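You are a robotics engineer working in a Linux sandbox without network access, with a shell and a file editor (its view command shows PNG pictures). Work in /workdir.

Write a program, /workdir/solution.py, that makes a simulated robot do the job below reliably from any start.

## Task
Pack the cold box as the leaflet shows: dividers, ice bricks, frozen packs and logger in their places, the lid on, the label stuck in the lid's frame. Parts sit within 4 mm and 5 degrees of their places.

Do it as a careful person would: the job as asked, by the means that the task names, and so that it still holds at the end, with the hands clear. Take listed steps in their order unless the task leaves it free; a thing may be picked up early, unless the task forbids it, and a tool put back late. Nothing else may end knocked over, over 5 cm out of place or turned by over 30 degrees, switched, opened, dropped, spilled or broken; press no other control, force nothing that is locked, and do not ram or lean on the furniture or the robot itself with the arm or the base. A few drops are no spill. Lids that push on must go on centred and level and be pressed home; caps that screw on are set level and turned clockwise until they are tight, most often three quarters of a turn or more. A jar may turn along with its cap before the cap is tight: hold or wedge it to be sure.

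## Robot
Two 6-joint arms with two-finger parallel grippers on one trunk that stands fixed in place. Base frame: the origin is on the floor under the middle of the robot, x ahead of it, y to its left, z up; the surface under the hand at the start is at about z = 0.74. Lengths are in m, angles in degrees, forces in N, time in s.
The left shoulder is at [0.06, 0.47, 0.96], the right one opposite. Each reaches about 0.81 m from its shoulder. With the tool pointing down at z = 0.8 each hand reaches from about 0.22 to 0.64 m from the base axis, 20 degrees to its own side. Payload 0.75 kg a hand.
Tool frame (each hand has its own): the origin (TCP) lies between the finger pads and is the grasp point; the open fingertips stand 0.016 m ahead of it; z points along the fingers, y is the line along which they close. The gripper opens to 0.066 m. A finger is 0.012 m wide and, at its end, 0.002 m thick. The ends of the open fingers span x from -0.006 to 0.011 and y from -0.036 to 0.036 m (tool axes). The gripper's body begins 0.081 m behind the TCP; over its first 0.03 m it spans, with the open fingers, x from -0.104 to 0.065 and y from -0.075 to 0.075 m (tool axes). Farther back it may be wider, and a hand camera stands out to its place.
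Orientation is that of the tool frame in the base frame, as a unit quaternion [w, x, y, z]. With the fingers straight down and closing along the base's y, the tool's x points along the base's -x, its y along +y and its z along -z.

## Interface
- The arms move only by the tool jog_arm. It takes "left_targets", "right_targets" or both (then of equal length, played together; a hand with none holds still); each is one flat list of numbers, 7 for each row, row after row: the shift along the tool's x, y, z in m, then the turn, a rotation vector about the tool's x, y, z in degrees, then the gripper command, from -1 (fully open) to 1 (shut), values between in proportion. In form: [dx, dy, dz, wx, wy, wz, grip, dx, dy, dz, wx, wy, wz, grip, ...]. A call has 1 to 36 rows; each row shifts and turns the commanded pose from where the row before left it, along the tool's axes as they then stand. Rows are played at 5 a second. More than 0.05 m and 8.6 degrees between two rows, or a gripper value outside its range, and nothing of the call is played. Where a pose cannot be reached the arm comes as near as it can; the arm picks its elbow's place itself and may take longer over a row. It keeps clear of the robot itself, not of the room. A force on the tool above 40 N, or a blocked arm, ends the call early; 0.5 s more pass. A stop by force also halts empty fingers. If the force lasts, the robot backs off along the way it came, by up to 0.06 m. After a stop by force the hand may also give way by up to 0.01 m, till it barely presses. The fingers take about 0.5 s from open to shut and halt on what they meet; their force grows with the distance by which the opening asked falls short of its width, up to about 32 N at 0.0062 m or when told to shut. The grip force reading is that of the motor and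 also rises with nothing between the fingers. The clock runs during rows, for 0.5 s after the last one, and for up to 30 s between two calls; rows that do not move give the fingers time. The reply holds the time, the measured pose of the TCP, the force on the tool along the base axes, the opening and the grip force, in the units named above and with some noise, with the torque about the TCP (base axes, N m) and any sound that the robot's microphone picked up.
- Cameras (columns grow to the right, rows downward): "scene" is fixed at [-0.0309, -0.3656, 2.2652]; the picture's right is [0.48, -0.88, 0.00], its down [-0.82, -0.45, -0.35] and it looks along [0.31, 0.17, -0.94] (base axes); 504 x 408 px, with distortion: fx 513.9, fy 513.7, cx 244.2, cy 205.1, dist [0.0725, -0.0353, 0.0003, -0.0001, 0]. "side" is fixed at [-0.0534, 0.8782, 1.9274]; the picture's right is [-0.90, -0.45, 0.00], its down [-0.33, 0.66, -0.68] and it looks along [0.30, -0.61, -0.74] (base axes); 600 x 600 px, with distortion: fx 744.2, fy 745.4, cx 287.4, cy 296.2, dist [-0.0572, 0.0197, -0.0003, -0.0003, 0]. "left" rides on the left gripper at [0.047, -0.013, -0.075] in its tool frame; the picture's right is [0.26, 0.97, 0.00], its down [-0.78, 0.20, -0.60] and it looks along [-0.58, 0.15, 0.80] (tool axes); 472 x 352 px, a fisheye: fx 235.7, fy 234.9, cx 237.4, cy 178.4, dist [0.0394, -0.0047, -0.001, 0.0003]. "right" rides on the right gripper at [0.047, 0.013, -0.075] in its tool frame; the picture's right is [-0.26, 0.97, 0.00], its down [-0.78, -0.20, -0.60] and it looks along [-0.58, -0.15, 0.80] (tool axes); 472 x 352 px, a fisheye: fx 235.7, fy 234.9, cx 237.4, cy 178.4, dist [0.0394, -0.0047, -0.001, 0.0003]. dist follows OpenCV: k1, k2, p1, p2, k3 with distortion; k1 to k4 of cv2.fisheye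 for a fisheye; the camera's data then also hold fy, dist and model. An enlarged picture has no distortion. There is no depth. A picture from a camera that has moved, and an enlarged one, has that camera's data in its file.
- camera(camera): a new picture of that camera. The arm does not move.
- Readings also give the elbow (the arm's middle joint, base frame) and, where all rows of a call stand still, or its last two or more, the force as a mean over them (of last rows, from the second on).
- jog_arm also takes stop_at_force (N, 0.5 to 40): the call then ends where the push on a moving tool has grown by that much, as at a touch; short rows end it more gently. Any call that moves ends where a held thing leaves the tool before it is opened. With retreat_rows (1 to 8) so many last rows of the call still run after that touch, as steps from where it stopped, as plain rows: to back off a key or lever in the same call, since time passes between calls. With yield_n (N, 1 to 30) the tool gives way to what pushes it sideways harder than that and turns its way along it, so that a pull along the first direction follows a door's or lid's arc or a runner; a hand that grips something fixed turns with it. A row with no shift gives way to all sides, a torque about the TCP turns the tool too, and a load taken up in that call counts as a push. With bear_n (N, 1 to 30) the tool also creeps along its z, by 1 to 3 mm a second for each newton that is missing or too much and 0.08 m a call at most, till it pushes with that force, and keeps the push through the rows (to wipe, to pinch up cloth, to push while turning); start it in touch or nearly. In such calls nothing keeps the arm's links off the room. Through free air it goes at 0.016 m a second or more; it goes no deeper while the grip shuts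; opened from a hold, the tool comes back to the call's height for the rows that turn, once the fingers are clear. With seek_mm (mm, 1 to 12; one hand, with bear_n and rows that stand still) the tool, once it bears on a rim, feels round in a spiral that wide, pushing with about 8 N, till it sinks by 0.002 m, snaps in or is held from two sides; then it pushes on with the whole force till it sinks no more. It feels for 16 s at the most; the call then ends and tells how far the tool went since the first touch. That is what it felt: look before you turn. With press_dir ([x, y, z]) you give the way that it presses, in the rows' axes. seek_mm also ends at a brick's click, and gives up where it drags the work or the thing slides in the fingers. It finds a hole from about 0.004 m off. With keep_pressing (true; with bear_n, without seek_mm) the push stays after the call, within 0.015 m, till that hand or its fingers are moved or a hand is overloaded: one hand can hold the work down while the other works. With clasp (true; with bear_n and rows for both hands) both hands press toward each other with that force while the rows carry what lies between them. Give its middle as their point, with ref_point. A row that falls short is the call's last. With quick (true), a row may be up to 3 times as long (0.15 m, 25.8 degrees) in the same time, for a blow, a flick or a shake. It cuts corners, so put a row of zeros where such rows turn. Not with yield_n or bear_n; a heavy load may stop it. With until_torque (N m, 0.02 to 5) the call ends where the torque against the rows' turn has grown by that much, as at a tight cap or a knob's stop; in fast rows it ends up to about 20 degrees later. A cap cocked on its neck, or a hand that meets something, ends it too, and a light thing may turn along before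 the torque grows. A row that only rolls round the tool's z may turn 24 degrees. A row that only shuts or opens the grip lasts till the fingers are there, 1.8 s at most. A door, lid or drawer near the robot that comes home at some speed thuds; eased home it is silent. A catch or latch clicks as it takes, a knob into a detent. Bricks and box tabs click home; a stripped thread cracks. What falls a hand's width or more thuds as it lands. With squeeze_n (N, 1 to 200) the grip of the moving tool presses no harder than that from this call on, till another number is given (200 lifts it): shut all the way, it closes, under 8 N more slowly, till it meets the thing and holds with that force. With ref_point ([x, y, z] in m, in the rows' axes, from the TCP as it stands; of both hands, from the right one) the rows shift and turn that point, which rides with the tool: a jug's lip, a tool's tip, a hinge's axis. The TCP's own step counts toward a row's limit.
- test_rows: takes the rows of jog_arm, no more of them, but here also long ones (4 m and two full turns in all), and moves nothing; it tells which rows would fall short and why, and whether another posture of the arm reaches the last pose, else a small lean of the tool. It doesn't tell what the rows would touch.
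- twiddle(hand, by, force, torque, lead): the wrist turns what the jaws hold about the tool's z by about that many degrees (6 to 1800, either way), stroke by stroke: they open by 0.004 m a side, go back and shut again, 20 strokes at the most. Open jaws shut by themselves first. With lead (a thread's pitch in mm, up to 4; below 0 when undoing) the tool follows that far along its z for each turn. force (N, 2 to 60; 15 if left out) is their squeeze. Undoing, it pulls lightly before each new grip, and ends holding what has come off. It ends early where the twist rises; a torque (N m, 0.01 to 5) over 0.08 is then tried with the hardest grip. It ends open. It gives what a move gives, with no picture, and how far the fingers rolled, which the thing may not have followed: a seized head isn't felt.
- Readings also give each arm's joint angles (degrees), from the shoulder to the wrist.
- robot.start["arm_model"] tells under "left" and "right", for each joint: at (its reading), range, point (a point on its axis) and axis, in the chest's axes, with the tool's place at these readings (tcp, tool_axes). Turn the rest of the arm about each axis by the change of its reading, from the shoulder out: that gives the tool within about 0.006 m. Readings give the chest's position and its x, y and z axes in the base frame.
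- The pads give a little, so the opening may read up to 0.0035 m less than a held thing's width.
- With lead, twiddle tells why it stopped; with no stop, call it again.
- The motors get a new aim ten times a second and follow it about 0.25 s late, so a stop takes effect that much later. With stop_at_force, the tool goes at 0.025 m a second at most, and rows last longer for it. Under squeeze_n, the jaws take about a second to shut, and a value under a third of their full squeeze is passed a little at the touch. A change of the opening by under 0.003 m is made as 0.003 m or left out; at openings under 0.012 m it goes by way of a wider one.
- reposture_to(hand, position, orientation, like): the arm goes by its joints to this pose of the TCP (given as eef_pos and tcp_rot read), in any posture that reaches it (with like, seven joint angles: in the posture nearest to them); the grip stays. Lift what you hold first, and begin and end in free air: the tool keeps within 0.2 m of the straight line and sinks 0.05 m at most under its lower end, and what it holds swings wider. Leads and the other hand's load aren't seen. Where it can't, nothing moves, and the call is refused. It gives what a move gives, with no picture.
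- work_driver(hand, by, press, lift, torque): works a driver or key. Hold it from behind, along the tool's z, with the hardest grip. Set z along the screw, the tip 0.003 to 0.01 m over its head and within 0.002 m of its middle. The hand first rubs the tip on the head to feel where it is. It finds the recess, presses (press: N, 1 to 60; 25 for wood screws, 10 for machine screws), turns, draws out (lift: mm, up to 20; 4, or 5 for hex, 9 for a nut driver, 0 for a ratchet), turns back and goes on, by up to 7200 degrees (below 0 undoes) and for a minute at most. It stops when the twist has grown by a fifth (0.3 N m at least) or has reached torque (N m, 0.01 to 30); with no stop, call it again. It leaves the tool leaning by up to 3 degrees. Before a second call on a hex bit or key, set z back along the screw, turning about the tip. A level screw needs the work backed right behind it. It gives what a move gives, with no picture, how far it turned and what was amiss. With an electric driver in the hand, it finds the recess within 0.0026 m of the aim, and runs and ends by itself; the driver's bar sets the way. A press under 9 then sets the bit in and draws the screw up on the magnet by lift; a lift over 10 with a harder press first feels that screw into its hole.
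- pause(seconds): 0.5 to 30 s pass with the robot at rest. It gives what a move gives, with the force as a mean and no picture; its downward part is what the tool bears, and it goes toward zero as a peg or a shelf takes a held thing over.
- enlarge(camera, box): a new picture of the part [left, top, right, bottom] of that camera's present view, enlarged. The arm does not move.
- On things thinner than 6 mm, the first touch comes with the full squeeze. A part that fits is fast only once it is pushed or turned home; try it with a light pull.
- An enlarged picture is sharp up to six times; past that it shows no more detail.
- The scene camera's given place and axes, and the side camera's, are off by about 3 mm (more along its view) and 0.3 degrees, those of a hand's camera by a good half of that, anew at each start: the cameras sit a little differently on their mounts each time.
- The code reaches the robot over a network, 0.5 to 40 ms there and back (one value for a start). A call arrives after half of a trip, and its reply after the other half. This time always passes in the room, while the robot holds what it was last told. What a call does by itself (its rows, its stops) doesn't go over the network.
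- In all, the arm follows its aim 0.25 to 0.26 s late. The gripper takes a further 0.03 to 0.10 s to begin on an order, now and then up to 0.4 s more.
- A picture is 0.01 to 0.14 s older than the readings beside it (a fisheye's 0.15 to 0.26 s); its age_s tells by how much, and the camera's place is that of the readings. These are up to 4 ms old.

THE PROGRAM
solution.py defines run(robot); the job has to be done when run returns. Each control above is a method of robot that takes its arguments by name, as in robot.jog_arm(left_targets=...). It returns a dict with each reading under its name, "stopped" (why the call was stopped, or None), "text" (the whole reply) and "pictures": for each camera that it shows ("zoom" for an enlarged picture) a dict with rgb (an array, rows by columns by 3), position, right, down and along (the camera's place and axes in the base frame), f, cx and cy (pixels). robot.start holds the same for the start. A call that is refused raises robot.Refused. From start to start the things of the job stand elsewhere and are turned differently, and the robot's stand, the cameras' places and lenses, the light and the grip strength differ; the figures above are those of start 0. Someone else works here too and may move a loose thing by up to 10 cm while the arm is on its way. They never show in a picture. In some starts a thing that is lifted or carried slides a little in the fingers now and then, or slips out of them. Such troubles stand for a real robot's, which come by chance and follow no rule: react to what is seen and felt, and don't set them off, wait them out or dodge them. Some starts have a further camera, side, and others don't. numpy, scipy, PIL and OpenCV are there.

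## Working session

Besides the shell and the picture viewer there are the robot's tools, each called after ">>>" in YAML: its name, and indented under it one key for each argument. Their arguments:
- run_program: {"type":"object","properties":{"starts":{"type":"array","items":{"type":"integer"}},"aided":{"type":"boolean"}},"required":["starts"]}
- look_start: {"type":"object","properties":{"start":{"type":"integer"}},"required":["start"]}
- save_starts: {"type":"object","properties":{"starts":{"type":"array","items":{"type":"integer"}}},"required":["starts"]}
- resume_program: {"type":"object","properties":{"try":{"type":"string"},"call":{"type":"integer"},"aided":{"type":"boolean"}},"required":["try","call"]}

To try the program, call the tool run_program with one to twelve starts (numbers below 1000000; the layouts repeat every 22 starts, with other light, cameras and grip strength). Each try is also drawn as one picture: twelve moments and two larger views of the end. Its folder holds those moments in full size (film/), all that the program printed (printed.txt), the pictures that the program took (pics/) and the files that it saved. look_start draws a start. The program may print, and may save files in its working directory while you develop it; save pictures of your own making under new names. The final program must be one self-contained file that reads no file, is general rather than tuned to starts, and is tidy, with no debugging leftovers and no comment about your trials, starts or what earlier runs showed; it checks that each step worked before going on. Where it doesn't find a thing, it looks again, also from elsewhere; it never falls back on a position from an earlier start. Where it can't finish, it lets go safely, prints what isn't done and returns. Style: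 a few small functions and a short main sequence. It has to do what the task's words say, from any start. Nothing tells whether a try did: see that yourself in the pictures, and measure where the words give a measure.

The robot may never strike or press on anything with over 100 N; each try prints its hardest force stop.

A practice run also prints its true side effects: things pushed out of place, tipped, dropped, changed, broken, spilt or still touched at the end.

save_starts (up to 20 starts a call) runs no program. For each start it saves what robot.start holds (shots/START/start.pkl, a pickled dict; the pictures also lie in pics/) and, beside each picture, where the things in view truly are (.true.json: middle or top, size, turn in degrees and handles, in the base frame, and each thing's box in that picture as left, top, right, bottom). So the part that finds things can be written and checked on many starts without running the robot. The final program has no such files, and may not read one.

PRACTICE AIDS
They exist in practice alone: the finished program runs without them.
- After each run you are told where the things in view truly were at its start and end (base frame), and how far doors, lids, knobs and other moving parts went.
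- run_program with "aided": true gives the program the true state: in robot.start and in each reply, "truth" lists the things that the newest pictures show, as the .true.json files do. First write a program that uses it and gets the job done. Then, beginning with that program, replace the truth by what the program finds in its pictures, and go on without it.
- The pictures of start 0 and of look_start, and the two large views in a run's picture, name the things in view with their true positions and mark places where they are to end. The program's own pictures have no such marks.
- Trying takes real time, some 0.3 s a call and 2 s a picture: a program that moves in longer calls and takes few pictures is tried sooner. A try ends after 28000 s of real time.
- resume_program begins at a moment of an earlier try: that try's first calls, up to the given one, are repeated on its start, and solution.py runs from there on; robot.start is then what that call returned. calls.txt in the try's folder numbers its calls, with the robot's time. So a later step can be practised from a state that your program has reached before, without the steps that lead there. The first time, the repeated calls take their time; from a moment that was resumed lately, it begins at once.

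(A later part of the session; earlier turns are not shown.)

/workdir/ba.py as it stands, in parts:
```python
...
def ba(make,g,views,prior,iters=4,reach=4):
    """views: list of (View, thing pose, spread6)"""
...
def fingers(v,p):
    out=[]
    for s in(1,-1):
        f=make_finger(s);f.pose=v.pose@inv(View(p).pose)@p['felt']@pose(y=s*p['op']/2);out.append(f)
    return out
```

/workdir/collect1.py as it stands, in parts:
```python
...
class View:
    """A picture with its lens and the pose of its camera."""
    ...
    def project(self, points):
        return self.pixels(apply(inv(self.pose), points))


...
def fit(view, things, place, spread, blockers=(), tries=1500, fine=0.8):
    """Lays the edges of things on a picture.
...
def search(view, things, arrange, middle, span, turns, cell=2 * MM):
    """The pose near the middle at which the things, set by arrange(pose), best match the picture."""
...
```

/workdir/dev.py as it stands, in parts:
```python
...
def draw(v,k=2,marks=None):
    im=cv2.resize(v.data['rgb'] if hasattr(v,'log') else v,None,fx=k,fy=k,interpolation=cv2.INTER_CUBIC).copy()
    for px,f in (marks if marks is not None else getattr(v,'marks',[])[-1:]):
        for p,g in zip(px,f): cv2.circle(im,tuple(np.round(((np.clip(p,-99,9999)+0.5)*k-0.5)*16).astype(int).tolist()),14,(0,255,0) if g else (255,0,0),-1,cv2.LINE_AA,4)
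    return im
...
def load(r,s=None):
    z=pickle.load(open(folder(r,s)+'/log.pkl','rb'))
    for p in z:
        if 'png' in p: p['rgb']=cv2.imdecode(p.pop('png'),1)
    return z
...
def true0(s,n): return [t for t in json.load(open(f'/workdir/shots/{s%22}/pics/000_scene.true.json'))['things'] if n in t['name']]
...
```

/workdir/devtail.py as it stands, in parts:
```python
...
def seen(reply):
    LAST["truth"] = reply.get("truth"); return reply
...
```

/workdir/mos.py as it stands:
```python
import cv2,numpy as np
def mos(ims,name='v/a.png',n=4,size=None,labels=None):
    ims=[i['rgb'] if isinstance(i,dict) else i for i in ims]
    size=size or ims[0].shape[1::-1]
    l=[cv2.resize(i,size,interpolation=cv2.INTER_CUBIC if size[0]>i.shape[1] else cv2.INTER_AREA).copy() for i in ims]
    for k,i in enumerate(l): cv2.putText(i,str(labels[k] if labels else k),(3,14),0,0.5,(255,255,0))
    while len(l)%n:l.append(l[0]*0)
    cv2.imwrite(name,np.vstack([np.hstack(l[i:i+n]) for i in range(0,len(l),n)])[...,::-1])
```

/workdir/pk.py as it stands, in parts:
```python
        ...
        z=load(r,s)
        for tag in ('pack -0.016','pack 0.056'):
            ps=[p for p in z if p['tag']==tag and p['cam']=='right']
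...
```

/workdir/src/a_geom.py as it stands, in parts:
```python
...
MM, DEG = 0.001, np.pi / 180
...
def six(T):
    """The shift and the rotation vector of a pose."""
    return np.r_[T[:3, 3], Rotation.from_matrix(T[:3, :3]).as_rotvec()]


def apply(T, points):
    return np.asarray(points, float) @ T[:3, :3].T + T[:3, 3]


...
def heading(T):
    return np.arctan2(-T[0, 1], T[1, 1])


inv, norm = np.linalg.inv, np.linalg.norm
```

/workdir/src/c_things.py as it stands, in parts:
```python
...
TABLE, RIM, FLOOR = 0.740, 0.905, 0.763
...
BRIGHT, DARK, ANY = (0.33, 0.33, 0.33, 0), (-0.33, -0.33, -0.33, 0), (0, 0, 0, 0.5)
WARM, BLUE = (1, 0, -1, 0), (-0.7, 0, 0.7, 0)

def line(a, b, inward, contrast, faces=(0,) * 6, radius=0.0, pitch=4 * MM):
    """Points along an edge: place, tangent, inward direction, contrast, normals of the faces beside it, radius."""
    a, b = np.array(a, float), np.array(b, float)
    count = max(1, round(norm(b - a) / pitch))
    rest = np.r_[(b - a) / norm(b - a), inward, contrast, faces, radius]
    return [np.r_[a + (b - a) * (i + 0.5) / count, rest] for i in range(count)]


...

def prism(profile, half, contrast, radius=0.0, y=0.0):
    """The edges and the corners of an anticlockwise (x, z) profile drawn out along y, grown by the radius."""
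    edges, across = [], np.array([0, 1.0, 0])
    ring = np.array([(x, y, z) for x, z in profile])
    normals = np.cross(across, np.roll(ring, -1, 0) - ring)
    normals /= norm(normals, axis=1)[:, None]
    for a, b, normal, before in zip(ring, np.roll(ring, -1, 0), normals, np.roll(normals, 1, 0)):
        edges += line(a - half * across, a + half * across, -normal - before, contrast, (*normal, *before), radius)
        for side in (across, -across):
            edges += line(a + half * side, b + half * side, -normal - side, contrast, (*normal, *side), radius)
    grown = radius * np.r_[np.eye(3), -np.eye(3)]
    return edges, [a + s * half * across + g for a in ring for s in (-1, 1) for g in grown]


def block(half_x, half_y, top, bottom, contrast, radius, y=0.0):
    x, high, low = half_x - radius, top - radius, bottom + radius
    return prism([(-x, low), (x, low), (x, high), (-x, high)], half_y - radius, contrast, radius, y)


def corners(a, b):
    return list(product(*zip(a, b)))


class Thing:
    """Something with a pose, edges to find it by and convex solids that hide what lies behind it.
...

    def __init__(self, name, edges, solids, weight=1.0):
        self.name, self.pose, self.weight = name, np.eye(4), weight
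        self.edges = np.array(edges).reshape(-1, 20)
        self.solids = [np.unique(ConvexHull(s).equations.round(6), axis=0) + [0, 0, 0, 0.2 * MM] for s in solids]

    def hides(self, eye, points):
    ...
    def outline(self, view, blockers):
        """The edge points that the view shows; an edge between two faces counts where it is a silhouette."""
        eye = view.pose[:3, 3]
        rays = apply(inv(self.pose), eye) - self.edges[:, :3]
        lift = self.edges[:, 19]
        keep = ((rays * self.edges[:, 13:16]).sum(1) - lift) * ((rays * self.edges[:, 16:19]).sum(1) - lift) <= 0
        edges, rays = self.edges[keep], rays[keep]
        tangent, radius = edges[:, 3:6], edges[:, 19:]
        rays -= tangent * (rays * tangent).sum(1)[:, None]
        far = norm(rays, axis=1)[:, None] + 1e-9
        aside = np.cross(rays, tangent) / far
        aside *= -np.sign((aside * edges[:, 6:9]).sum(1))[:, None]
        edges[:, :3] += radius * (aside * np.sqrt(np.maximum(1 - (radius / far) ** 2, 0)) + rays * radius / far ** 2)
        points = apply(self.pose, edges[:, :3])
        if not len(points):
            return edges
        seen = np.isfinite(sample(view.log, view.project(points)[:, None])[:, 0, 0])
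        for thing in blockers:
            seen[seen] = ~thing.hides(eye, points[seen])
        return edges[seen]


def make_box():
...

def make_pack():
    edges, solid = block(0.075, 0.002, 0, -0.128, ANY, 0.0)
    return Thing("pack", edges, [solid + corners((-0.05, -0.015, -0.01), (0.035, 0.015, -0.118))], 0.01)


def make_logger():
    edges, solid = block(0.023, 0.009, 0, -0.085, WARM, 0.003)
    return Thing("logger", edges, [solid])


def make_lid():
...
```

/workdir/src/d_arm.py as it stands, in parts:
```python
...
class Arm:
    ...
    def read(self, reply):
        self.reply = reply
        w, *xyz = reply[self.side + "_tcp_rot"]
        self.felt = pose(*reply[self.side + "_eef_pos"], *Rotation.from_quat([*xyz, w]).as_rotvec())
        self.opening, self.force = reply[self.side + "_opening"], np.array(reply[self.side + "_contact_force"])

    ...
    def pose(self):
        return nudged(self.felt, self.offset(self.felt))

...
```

View /workdir/v/a.png

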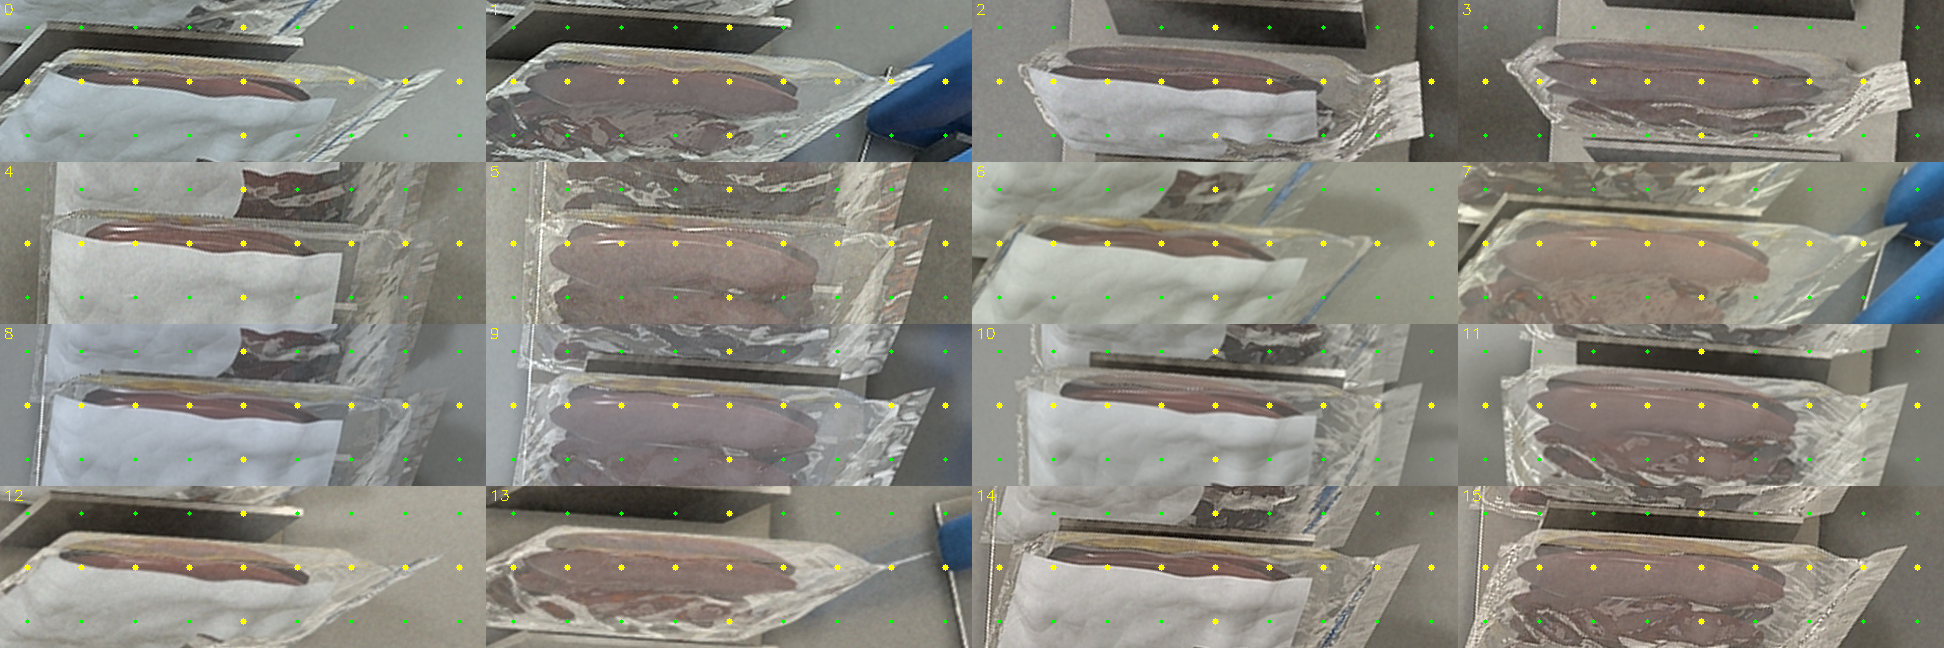

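View /workdir/v/b.png

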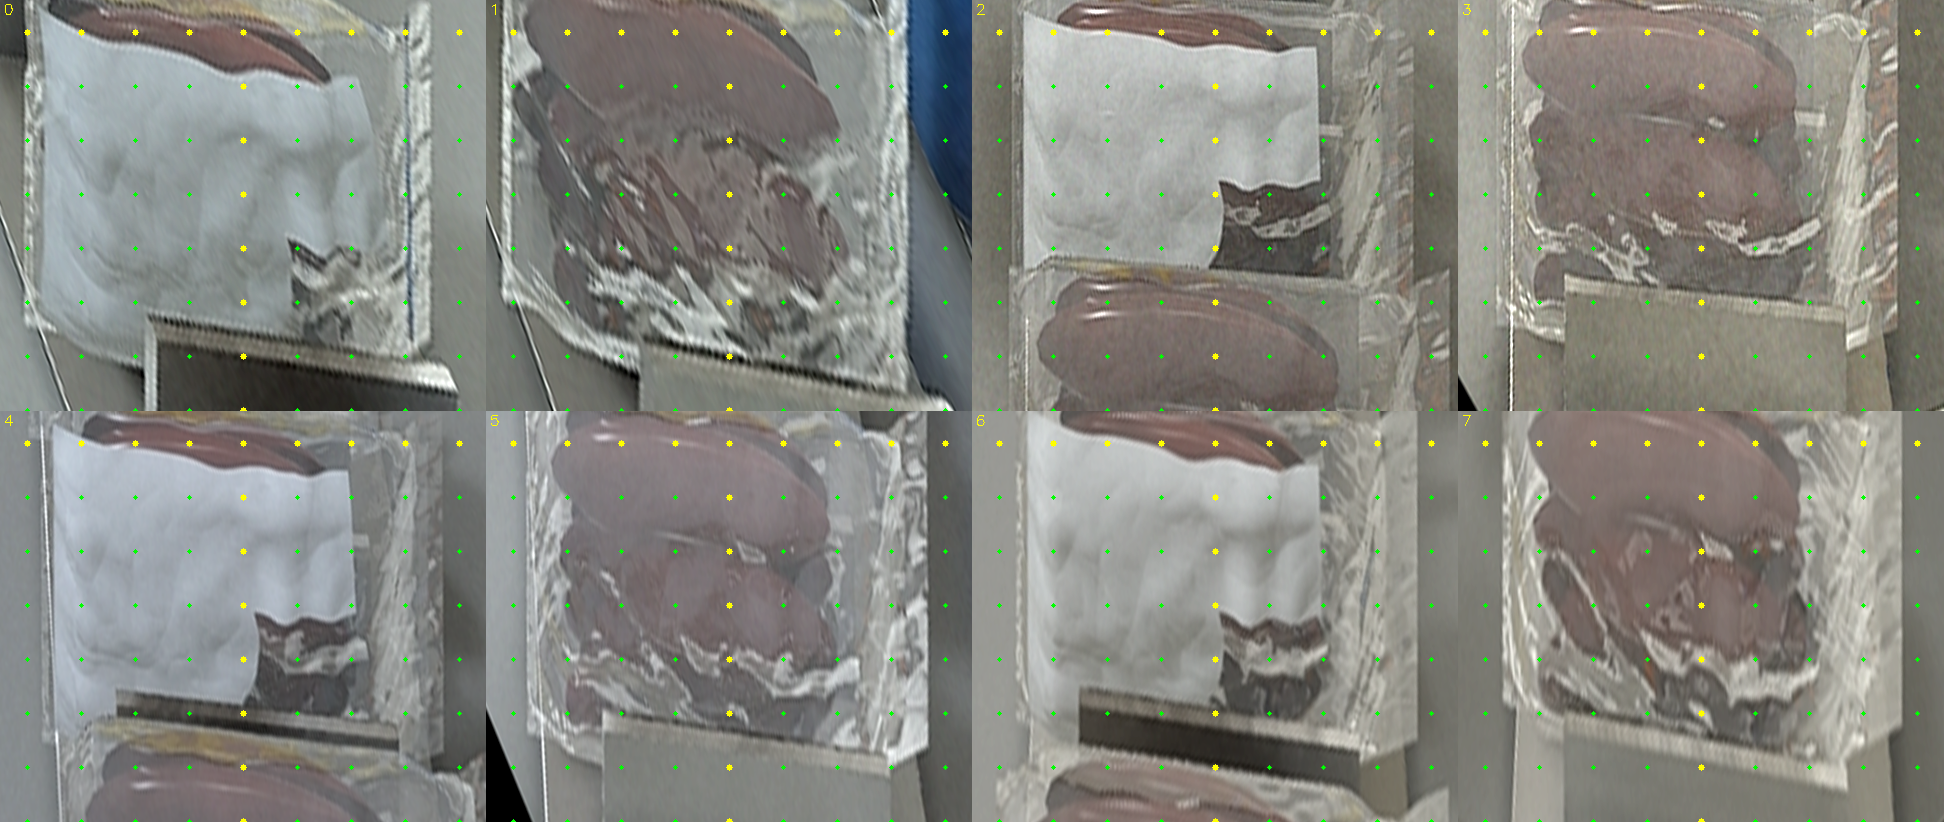

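```bash
cd /workdir && python - <<'E'
s=open('src/c_things.py').read()
s=s.replace("WARM, BLUE = (1, 0, -1, 0), (-0.7, 0, 0.7, 0)","WARM, BLUE, MEAT = (1, 0, -1, 0), (-0.7, 0, 0.7, 0), (1.2, -1.2, -0.3, 0)")
s=s.replace('''def prism(''','''def trace(points, contrast):
    """The edges of an outline, given in mm, that runs anticlockwise in the (x, z) plane."""
    points = np.array(points) * MM
    return [e for a, b in zip(points, points[1:]) for e in line(a, b, np.cross(b - a, (0, 1, 0)) / norm(b - a), contrast)]


def prism(''')
s=s.replace('''        for thing in blockers:
            seen[seen] = ~thing.hides(eye, points[seen])''','''        for thing in blockers:
            if thing is not self or not self.clear:
                seen[seen] = ~thing.hides(eye, points[seen])''')
s=s.replace('''    def __init__(self, name, edges, solids, weight=1.0):
        self.name, self.pose, self.weight = name, np.eye(4), weight''','''    def __init__(self, name, edges, solids, clear=False):
        self.name, self.pose, self.clear, self.weight = name, np.eye(4), clear, 0.4 if clear else 1.0''')
open('src/c_things.py','w').write(s)
E
cat > pk3.py <<'E'
from ba import *
S=[(-60,0,-47),(-51,0,-59),(-56,0,-76),(-52,0,-89),(-58,0,-100),(-48,0,-109),(-15,0,-114),(20,0,-109),(40,0,-93),(39,0,-50),(31,0,-39),(39,2,-27),(28,6,-16),(-10,8,-9),(-48,7,-15),(-60,2,-26)]
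K=[(-24,-13,-105),(3,-13,-60),(2,-13,-42),(37,-9,-42),(37,0,-6),(-20,-2,-6),(-69,1,-5),(-69,0,-110)]
F=[(74,8,-126),(74,8,0),(55,8,-1),(20,12,-2),(-55,10,-2),(-74,4,-2),(-74,3,-126)]
def mk(st):
    def make(**k):
        P=lambda n,L:[[k[f'{n}{i}{c}']/MM for c in 'xyz'] for i in range(len(L))]
        e=trace(P('F',F),ANY)+(trace(P('K',K),BRIGHT)+trace(P('S',S)[12:15],MEAT) if st else trace(P('S',S),MEAT))
        return Thing('pack',e,[corners((-0.06,-0.008,-0.008),(0.036,0.008,-0.12))],True)
    return make
g={f'{n}{i}{c}':v+0.013*i for n,L in zip('SKF',(S,K,F)) for i,p in enumerate(L) for c,v in zip('xyz',p)}
views={0:[],1:[]}
def add(p,T,others,st,sp,P=None):
    v=View(p)
    if P is not None: v.pose=P
    v.block=[]
    for o in others:
        if o is not T: t=mk(0)(**{k:x*MM for k,x in g.items()});t.pose=o;v.block.append(t)
    if p['cam']!='scene': v.block+=fingers(v,p)
    views[st].append((v,T,sp))
for s in (0,2,3,4,5,6,7,9):
    z=load(10,s);box=make_box();v=View([p for p in z if p['tag']=='box'][0])
    def pl(u): box.pose=pose(0.411+u[0],-0.014+u[1],RIM,rz=u[2])
    fit(v,[box],pl,[5*MM,5*MM,1*DEG],(),300,1.0)
    q=true0(s,'pack');d=np.subtract(q[0]['centre'],q[3]['centre']);yaw=np.arctan2(-d[0],d[1])
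    Ts=[box.pose@inv(pose(0.411,-0.014,RIM))@pose(*t['centre'][:2],0.872,rz=yaw) for t in q]
    for k,T in enumerate(Ts): add([p for p in z if p['tag']=='pack'][0],T,Ts,int(k<2),[1,1,.1,.001,.001,.001])
for r,s in ((11,0),(11,9),(13,3),(13,9)):
    z=load(r,s)
    for tag in ('pack -0.016','pack 0.056'):
        ps=[p for p in z if p['tag']==tag]
        if not ps: continue
        p=ps[2];T=max([t for n,t in p['things'] if n=='pack'],key=lambda t:t[2,3])
        for _ in range(2): add(p,T,[],int('-' not in tag),[1.5,1,1.5,.1,.5,.1],p['pose'])
        p=ps[0];Ts=[t@pose(rz=-3.5*DEG) for n,t in p['things'] if n=='pack']
        for k in ((0,1) if '-' in tag else (2,3)): add(p,Ts[k],Ts,int(k>1),[2,2,2,.4,.4,.4],p['pose'])
ims=[]
for st in (0,1,0,1):
    P0=[v.pose.copy() for v,_,_ in views[st]]
    import io,contextlib
    with contextlib.redirect_stdout(io.StringIO()): g,mv=ba(mk(st),g,views[st],{k:(1.0 if k[-1]!='y' else 2.5) for k in g},iters=6,reach=6)
    ims+=[draw(views[st][i][0],2) for i in (0,4,8,10,16,18,19,22)]
    for (v,_,_),p in zip(views[st],P0): v.pose=p
for n,L in zip('SKF',(S,K,F)): print(n,[tuple(round(g[f'{n}{i}{c}']) for c in 'xyz') for i in range(len(L))])
mos(ims[16:],n=4,size=(500,400))
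E
time python pk3.py
```

```text
S [(-61, -1, -48), (-51, -4, -57), (-59, -6, -74), (-54, 3, -89), (-64, -3, -101), (-47, -1, -111), (-15, 1, -114), (21, 0, -109), (37, 1, -99), (37, 4, -52), (31, 1, -40), (36, -1, -24), (32, 10, -18), (-19, 2, -1), (-47, 10, -13), (-63, 6, -21)]
K [(-26, -9, -104), (1, -13, -61), (2, -12, -41), (38, -10, -40), (38, -1, -5), (-12, -2, -4), (-70, 2, -6), (-71, 1, -110)]
F [(75, 12, -126), (75, 12, 2), (57, 6, 0), (31, 14, -9), (-60, 13, -7), (-75, 4, -2), (-75, 4, -126)]
real	0m11.508s
user	0m17.400s
sys	0m0.246s
```

View /workdir/v/a.png

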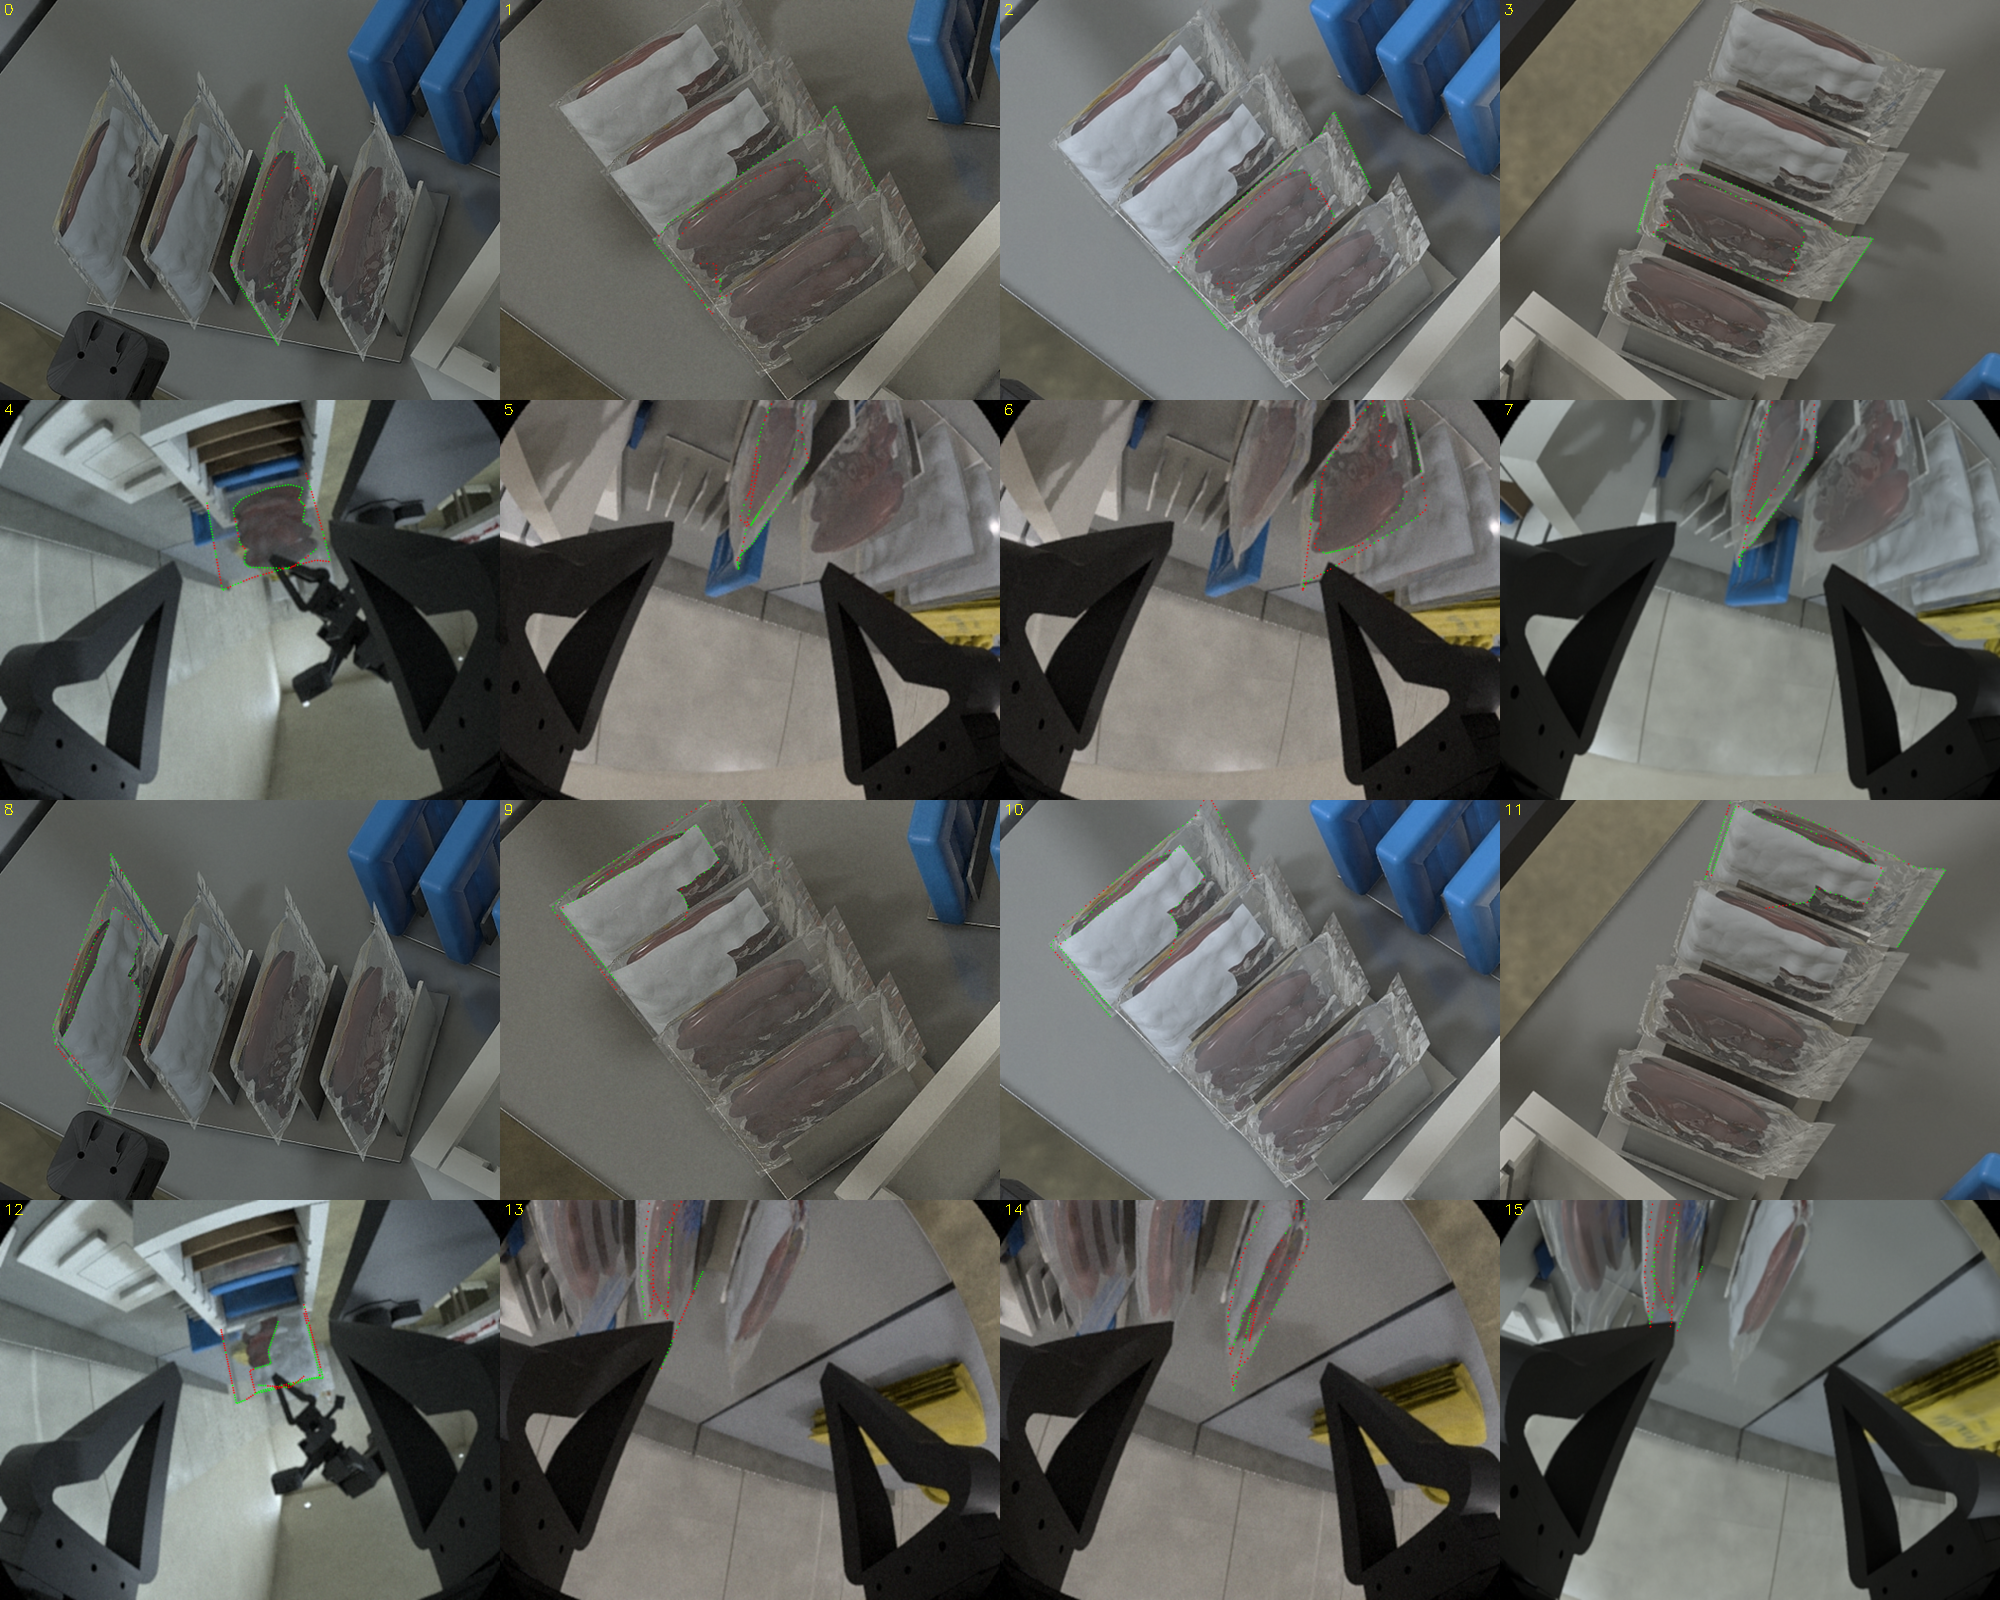

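```bash
cd /workdir && python - <<'E'
s=open('pk3.py').read()
a=s.index('S=[');b=s.index('views={')
s=s[:a]+'''S=[(-52,0,-100),(-15,0,-107),(18,0,-102),(32,0,-92),(32,0,-27),(-10,0,-15),(-53,0,-22)]
K=[(-25,-10,-104),(1,-13,-61),(2,-12,-41),(38,-10,-40),(38,-1,-5),(-12,-2,-4),(-70,2,-6),(-71,1,-110)]
F=[(75,12,-126),(75,12,1),(57,7,0),(31,13,-6),(-60,12,-6),(-75,4,-2),(-75,4,-126)]
def mk(st):
    def make(**k):
        P=lambda n,L:[[k[f'{n}{i}{c}']/MM for c in 'xyz'] for i in range(len(L))]
        me,so=prism(np.array(P('S',S))[:,::2]*MM,k['half'],MEAT,0.007,k['yy'])
        e=trace(P('F',F),ANY)+(trace(P('K',K),BRIGHT) if st else me)
        return Thing('pack',e,[so],True)
    return make
g={f'{n}{i}{c}':v+0.013*i for n,L in zip('SKF',(S,K,F)) for i,p in enumerate(L) for c,v in zip('xyz',p)};g.update(half=2.7,yy=1)
'''+s[b:]+"print(g['half'],g['yy'])\n"
open('pk3.py','w').write(s.replace("(0,4,8,10,16,18,19,22)","(0,16,18,19)").replace("ims[16:]","ims[8:]"))
E
python pk3.py; python - <<'E'
import json
for s in range(40): print(s,[round(v,2) for v in json.load(open(f'/workdir/shots/{s}/pics/000_scene.json'))['position']],end='; ')
E
```

```text
S [(-53, 0, -101), (-16, 0, -105), (15, 0, -102), (29, 0, -94), (28, 0, -25), (-9, 0, -13), (-50, 0, -22)]
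K [(-26, -7, -103), (1, -15, -62), (2, -12, -42), (38, -10, -40), (38, 0, -5), (-8, -3, -3), (-70, 2, -6), (-71, 1, -110)]
F [(75, 12, -126), (75, 12, 2), (56, 6, -1), (36, 14, -9), (-60, 13, -7), (-75, 3, -3), (-75, 4, -126)]
5.20375555152776 1.0301181989491635
0 [-0.03, -0.37, 2.27]; 1 [0.28, -0.06, 1.99]; 2 [0.5, 0.01, 2.34]; 3 [0.17, -0.31, 1.94]; 4 [0.17, -0.39, 1.92]; 5 [0.19, -0.24, 1.98]; 6 [0.5, -0.19, 2.02]; 7 [0.02, -0.09, 1.92]; 8 [0.16, 0.04, 1.98]; 9 [0.23, -0.22, 1.99]; 10 [0.21, -0.17, 1.99]; 11 [0.42, 0.03, 2.03]; 12 [0.07, -0.22, 1.94]; 13 [0.19, 0.01, 1.97]; 14 [0.21, -0.39, 1.91]; 15 [0.05, -0.16, 2.31]; 16 [0.51, -0.12, 2.02]; 17 [0.04, -0.21, 2.3]; 18 [-0.06, 0.09, 2.29]; 19 [0.19, -0.11, 1.95]; 20 [0.06, -0.13, 2.3]; 21 [0.23, -0.22, 1.97]; 22 [0.16, -0.05, 2.0]; 23 [0.2, -0.11, 1.97]; 24 [-0.03, -0.22, 2.26]; 25 [0.52, -0.2, 2.0]; 26 [0.22, -0.31, 2.04]; 27 [0.21, -0.41, 1.94]; 28 [0.2, -0.15, 2.0]; 29 [0.03, -0.26, 2.28]; 30 [0.12, -0.3, 1.94]; 31 [0.0, 0.09, 2.3]; 32 [0.18, 0.06, 1.99]; 33 [0.18, -0.08, 2.0]; 34 [0.18, -0.22, 1.97]; 35 [0.03, 0.0, 2.29]; 36 [0.37, 0.02, 1.99]; 37 [0.1, 0.18, 1.94]; 38 [0.62, 0.14, 2.35]; 39 [0.01, -0.22, 2.29]; 
```

View /workdir/v/a.png

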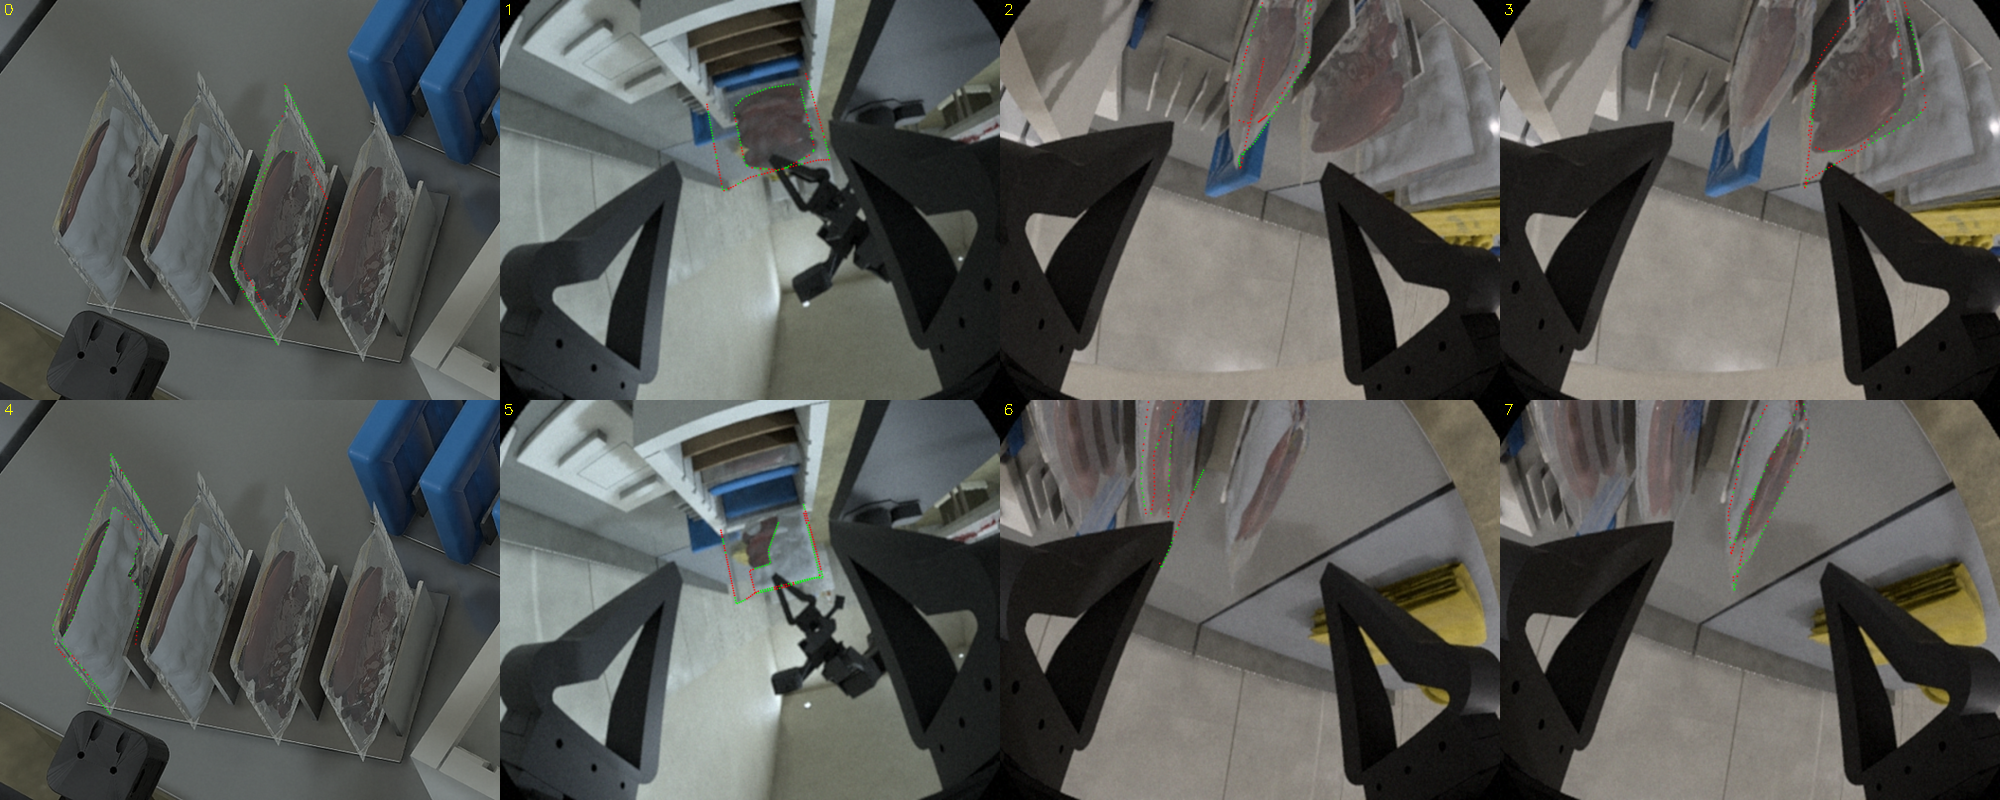

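```bash
cd /workdir && python - <<'E'
s=open('src/c_things.py').read()
a=s.index("def make_pack");b=s.index("def make_logger")
s=s[:a]+'''def make_pack():
    """A clear bag, known by its seams, the sausage in it and the sticker that some bags bear."""
    sausage = np.array([(-53, -101), (-16, -106), (16, -102), (31, -93), (30, -25), (-9, -14), (-51, -22)]) * MM
    seams = [(75, 12, -126), (75, 12, 2), (56, 6, -1), (36, 14, -9), (-60, 13, -7), (-75, 3, -3), (-75, 4, -126)]
    sticker = [(-26, -8, -103), (1, -14, -62), (2, -12, -42), (38, -10, -40), (38, 0, -5), (-8, -3, -3), (-70, 2, -6), (-71, 1, -110)]
    edges = prism(sausage, 0.003, MEAT, 0.007, 0.002)[0] + trace(seams, ANY) + trace(sticker, BRIGHT)
    return Thing("pack", edges, [[*np.array(seams) * MM, *corners((-0.058, -0.014, -0.015), (0.036, 0.014, -0.115))]], clear=True)


'''+s[b:]
open('src/c_things.py','w').write(s)
E
cat > t5.py <<'E'
from dev import *
ims=[]
for s in (0,2,3,4,5,6,7,9):
    z={p['tag']:p for p in load(10,s) if p['cam']=='scene'}
    box=make_box();v=View(z['box'])
    def pl(u): box.pose=pose(0.411+u[0],-0.014+u[1],RIM,rz=u[2])
    fit(v,[box],pl,[5*MM,5*MM,1*DEG],(),300,1.0)
    th=[make_pack() for _ in range(4)]
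    def arr(T):
        for i,t in enumerate(th): t.pose=T@pose(y=0.064*(i-1.5))
    t0=time.time();T=search(View(z['lft']),th,arr,np.array([.52,.32,.872]),.21,np.arange(-45,46,3)*DEG,cell=3*MM);t1=time.time()
    v=View(z['pack']);u,C,sc=fit(v,th,lambda u:arr(T@pose(u[0],u[1],rz=u[2])),[3*MM,3*MM,2*DEG],[box],tries=300,fine=1.0)
    T=pose(0.411,-0.014,RIM)@inv(box.pose)@T@pose(u[0],u[1],rz=u[2]);tt=true0(s,'pack')
    print(s,np.r_[T[:2,3]*1000,heading(T)/DEG]-np.r_[np.mean([t['centre'][:2] for t in tt],0)*1000,tt[0]['yaw']+86.5],np.array(sc)[:,0],round(t1-t0,1))
rng=np.random.default_rng(1)
for r,s in ((11,0),(11,9),(13,3),(13,9)):
    z=load(r,s)
    for tag in ('pack -0.016','pack 0.056'):
        ps=[p for p in z if p['tag']==tag]
        if not ps: continue
        p=ps[2];T=max([t for n,t in p['things'] if n=='pack'],key=lambda t:t[2,3]);v=View(p);v.pose=p['pose'];t=make_pack();out=[]
        for k in range(4):
            T0=T@pose(*(rng.normal(size=6)*[5,0,5,0,5,0]*U))
            def pl(u): t.pose=T0@pose(*u)
            sc=fit(v,[t],pl,np.array([5,.3,5,.1,5,.1])*U,fingers(v,p))[2];out.append(np.r_[(six(inv(T)@t.pose)/U)[[0,2,4]].round(1),sc[0][0]])
        print(r,s,tag,*out)
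def rect(v,H,ax,off,k=3):
    a=np.arange(-120,120,1/k);b=np.arange(-230,30,1/k);A,B=np.meshgrid(a,b);O=np.full_like(A,off)
    px=v.project(apply(H,np.stack([A,O,B] if ax=='y' else [O,A,B],-1)*MM)).astype(np.float32)
    im=(255*(cv2.remap(v.data['rgb'],px[...,0],px[...,1],cv2.INTER_CUBIC)/255.)**0.6).astype(np.uint8)
    for x in range(-120,120,20):
        for y in range(-220,40,20): cv2.circle(im,((x+120)*k,(y+230)*k),2,(0,255,0) if x and y%100 else (255,255,0),-1)
    print(apply(inv(H),v.pose[:3,3]));return im
z=load(14,0);ims=[rect(View(z[14]),z[13]['hand'],'x',0),rect(View(z[29]),z[27]['hand'],'x',0)]
z=load(13,9);ps=[p for p in z if p['tag']=='divider 0.033'];v=View(ps[2]);v.pose=ps[2]['pose'];ims.append(rect(v,ps[1]['hand'],'y',0))
mos(ims,n=3)
E
python t5.py
```

```text
0 [ 0.49 -1.6  -0.32] [0.52 0.53 0.69 0.69] 1.7
2 [ 0.35 -0.18  0.45] [0.54 0.53 0.71 0.75] 1.9
3 [-0.2   1.19  0.41] [0.58 0.65 0.79 0.68] 1.7
4 [ 0.08 -0.62 -0.22] [0.51 0.5  0.63 0.68] 1.7
5 [ 0.48 -0.89 -0.21] [0.54 0.62 0.76 0.67] 1.6
6 [ 0.51  1.4  -0.6 ] [0.58 0.55 0.76 0.68] 1.7
7 [ 0.63 -1.91 -0.44] [0.56 0.55 0.66 0.58] 1.5
9 [-0.08  0.42  0.01] [0.56 0.57 0.81 0.76] 1.6Traceback (most recent call last):
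  File "/workdir/t5.py", line 25, in <module>
    sc=fit(v,[t],pl,np.array([5,.3,5,.1,5,.1])*U,fingers(v,p))[2];out.append(np.r_[(six(inv(T)@t.pose)/U)[[0,2,4]].round(1),sc[0][0]])
                                                 ^^^^^^^
NameError: name 'fingers' is not defined
```

View /workdir/v/a.png

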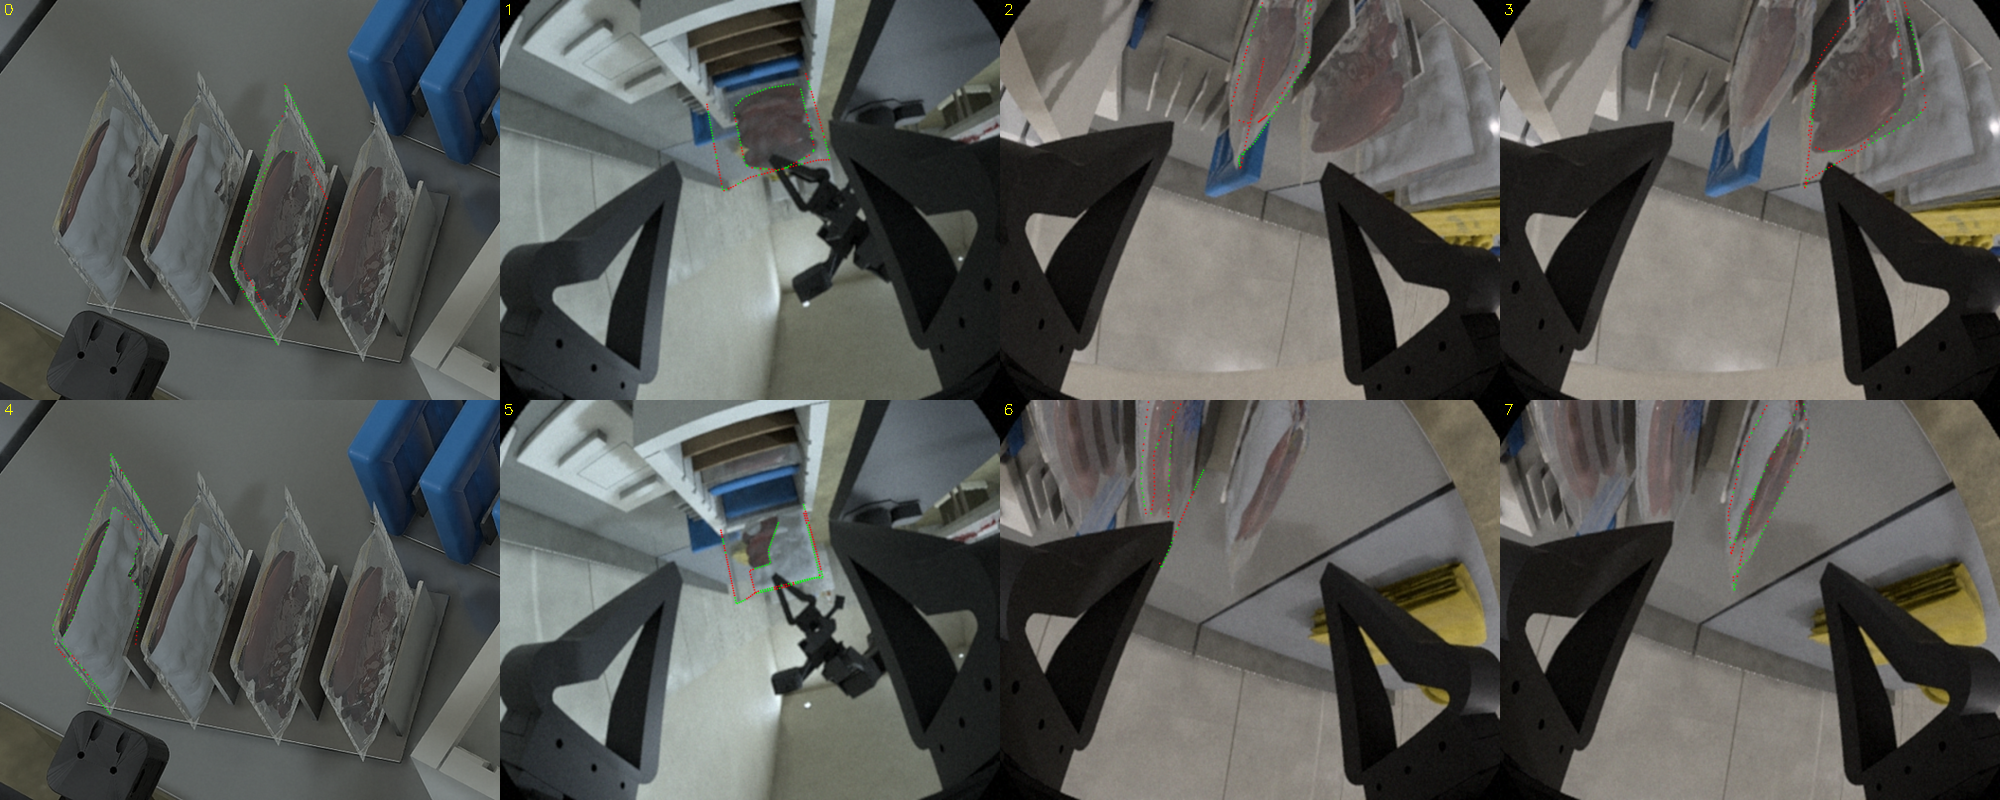

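```bash
cd /workdir && sed -i 's/^from dev import/from ba import/; s/^for s in (0,2,3,4,5,6,7,9):/for s in ():/' t5.py && python t5.py
```

```text
11 0 pack -0.016 [ 1.8  -0.9  -0.7   0.43] [ 0.9  -0.9  -1.4   0.43] [ 0.9  -0.9  -1.3   0.43] [-2.3  -2.6   6.5   0.32]
11 0 pack 0.056 [-9.2  -2.5   0.4   0.39] [ 1.3  -2.3   0.2   0.49] [-0.3 -2.  -1.   0.5] [ 0.2  -2.1  -0.6   0.49]
11 9 pack -0.016 [ 0.7   0.7  -1.5   0.45] [ 0.3   0.9  -1.9   0.47] [ 0.5   0.6  -1.6   0.48] [ 1.2   0.2  -1.1   0.45]
11 9 pack 0.056 [-0.2   0.1  -0.5   0.57] [-0.2   0.2  -0.6   0.57] [ 0.5  -0.1  -0.    0.57] [ 0.6  -0.1   0.1   0.57]
13 3 pack -0.016 [-1.   -0.7  -0.5   0.44] [-5.1  -0.3  -2.9   0.45] [-0.3  -0.7  -0.1   0.45] [-1.   -0.6  -0.5   0.45]
13 9 pack -0.016 [ 6.4  -7.9  10.1   0.38] [-4.9  -3.6  -2.4   0.45] [-4.1  -3.6  -2.    0.43] [ 1.3  -4.    1.6   0.42]
[-0.17 -0.22 -1.61]
[-0.34 -0.26 -1.33]
[-0.05  0.31 -0.06]
```

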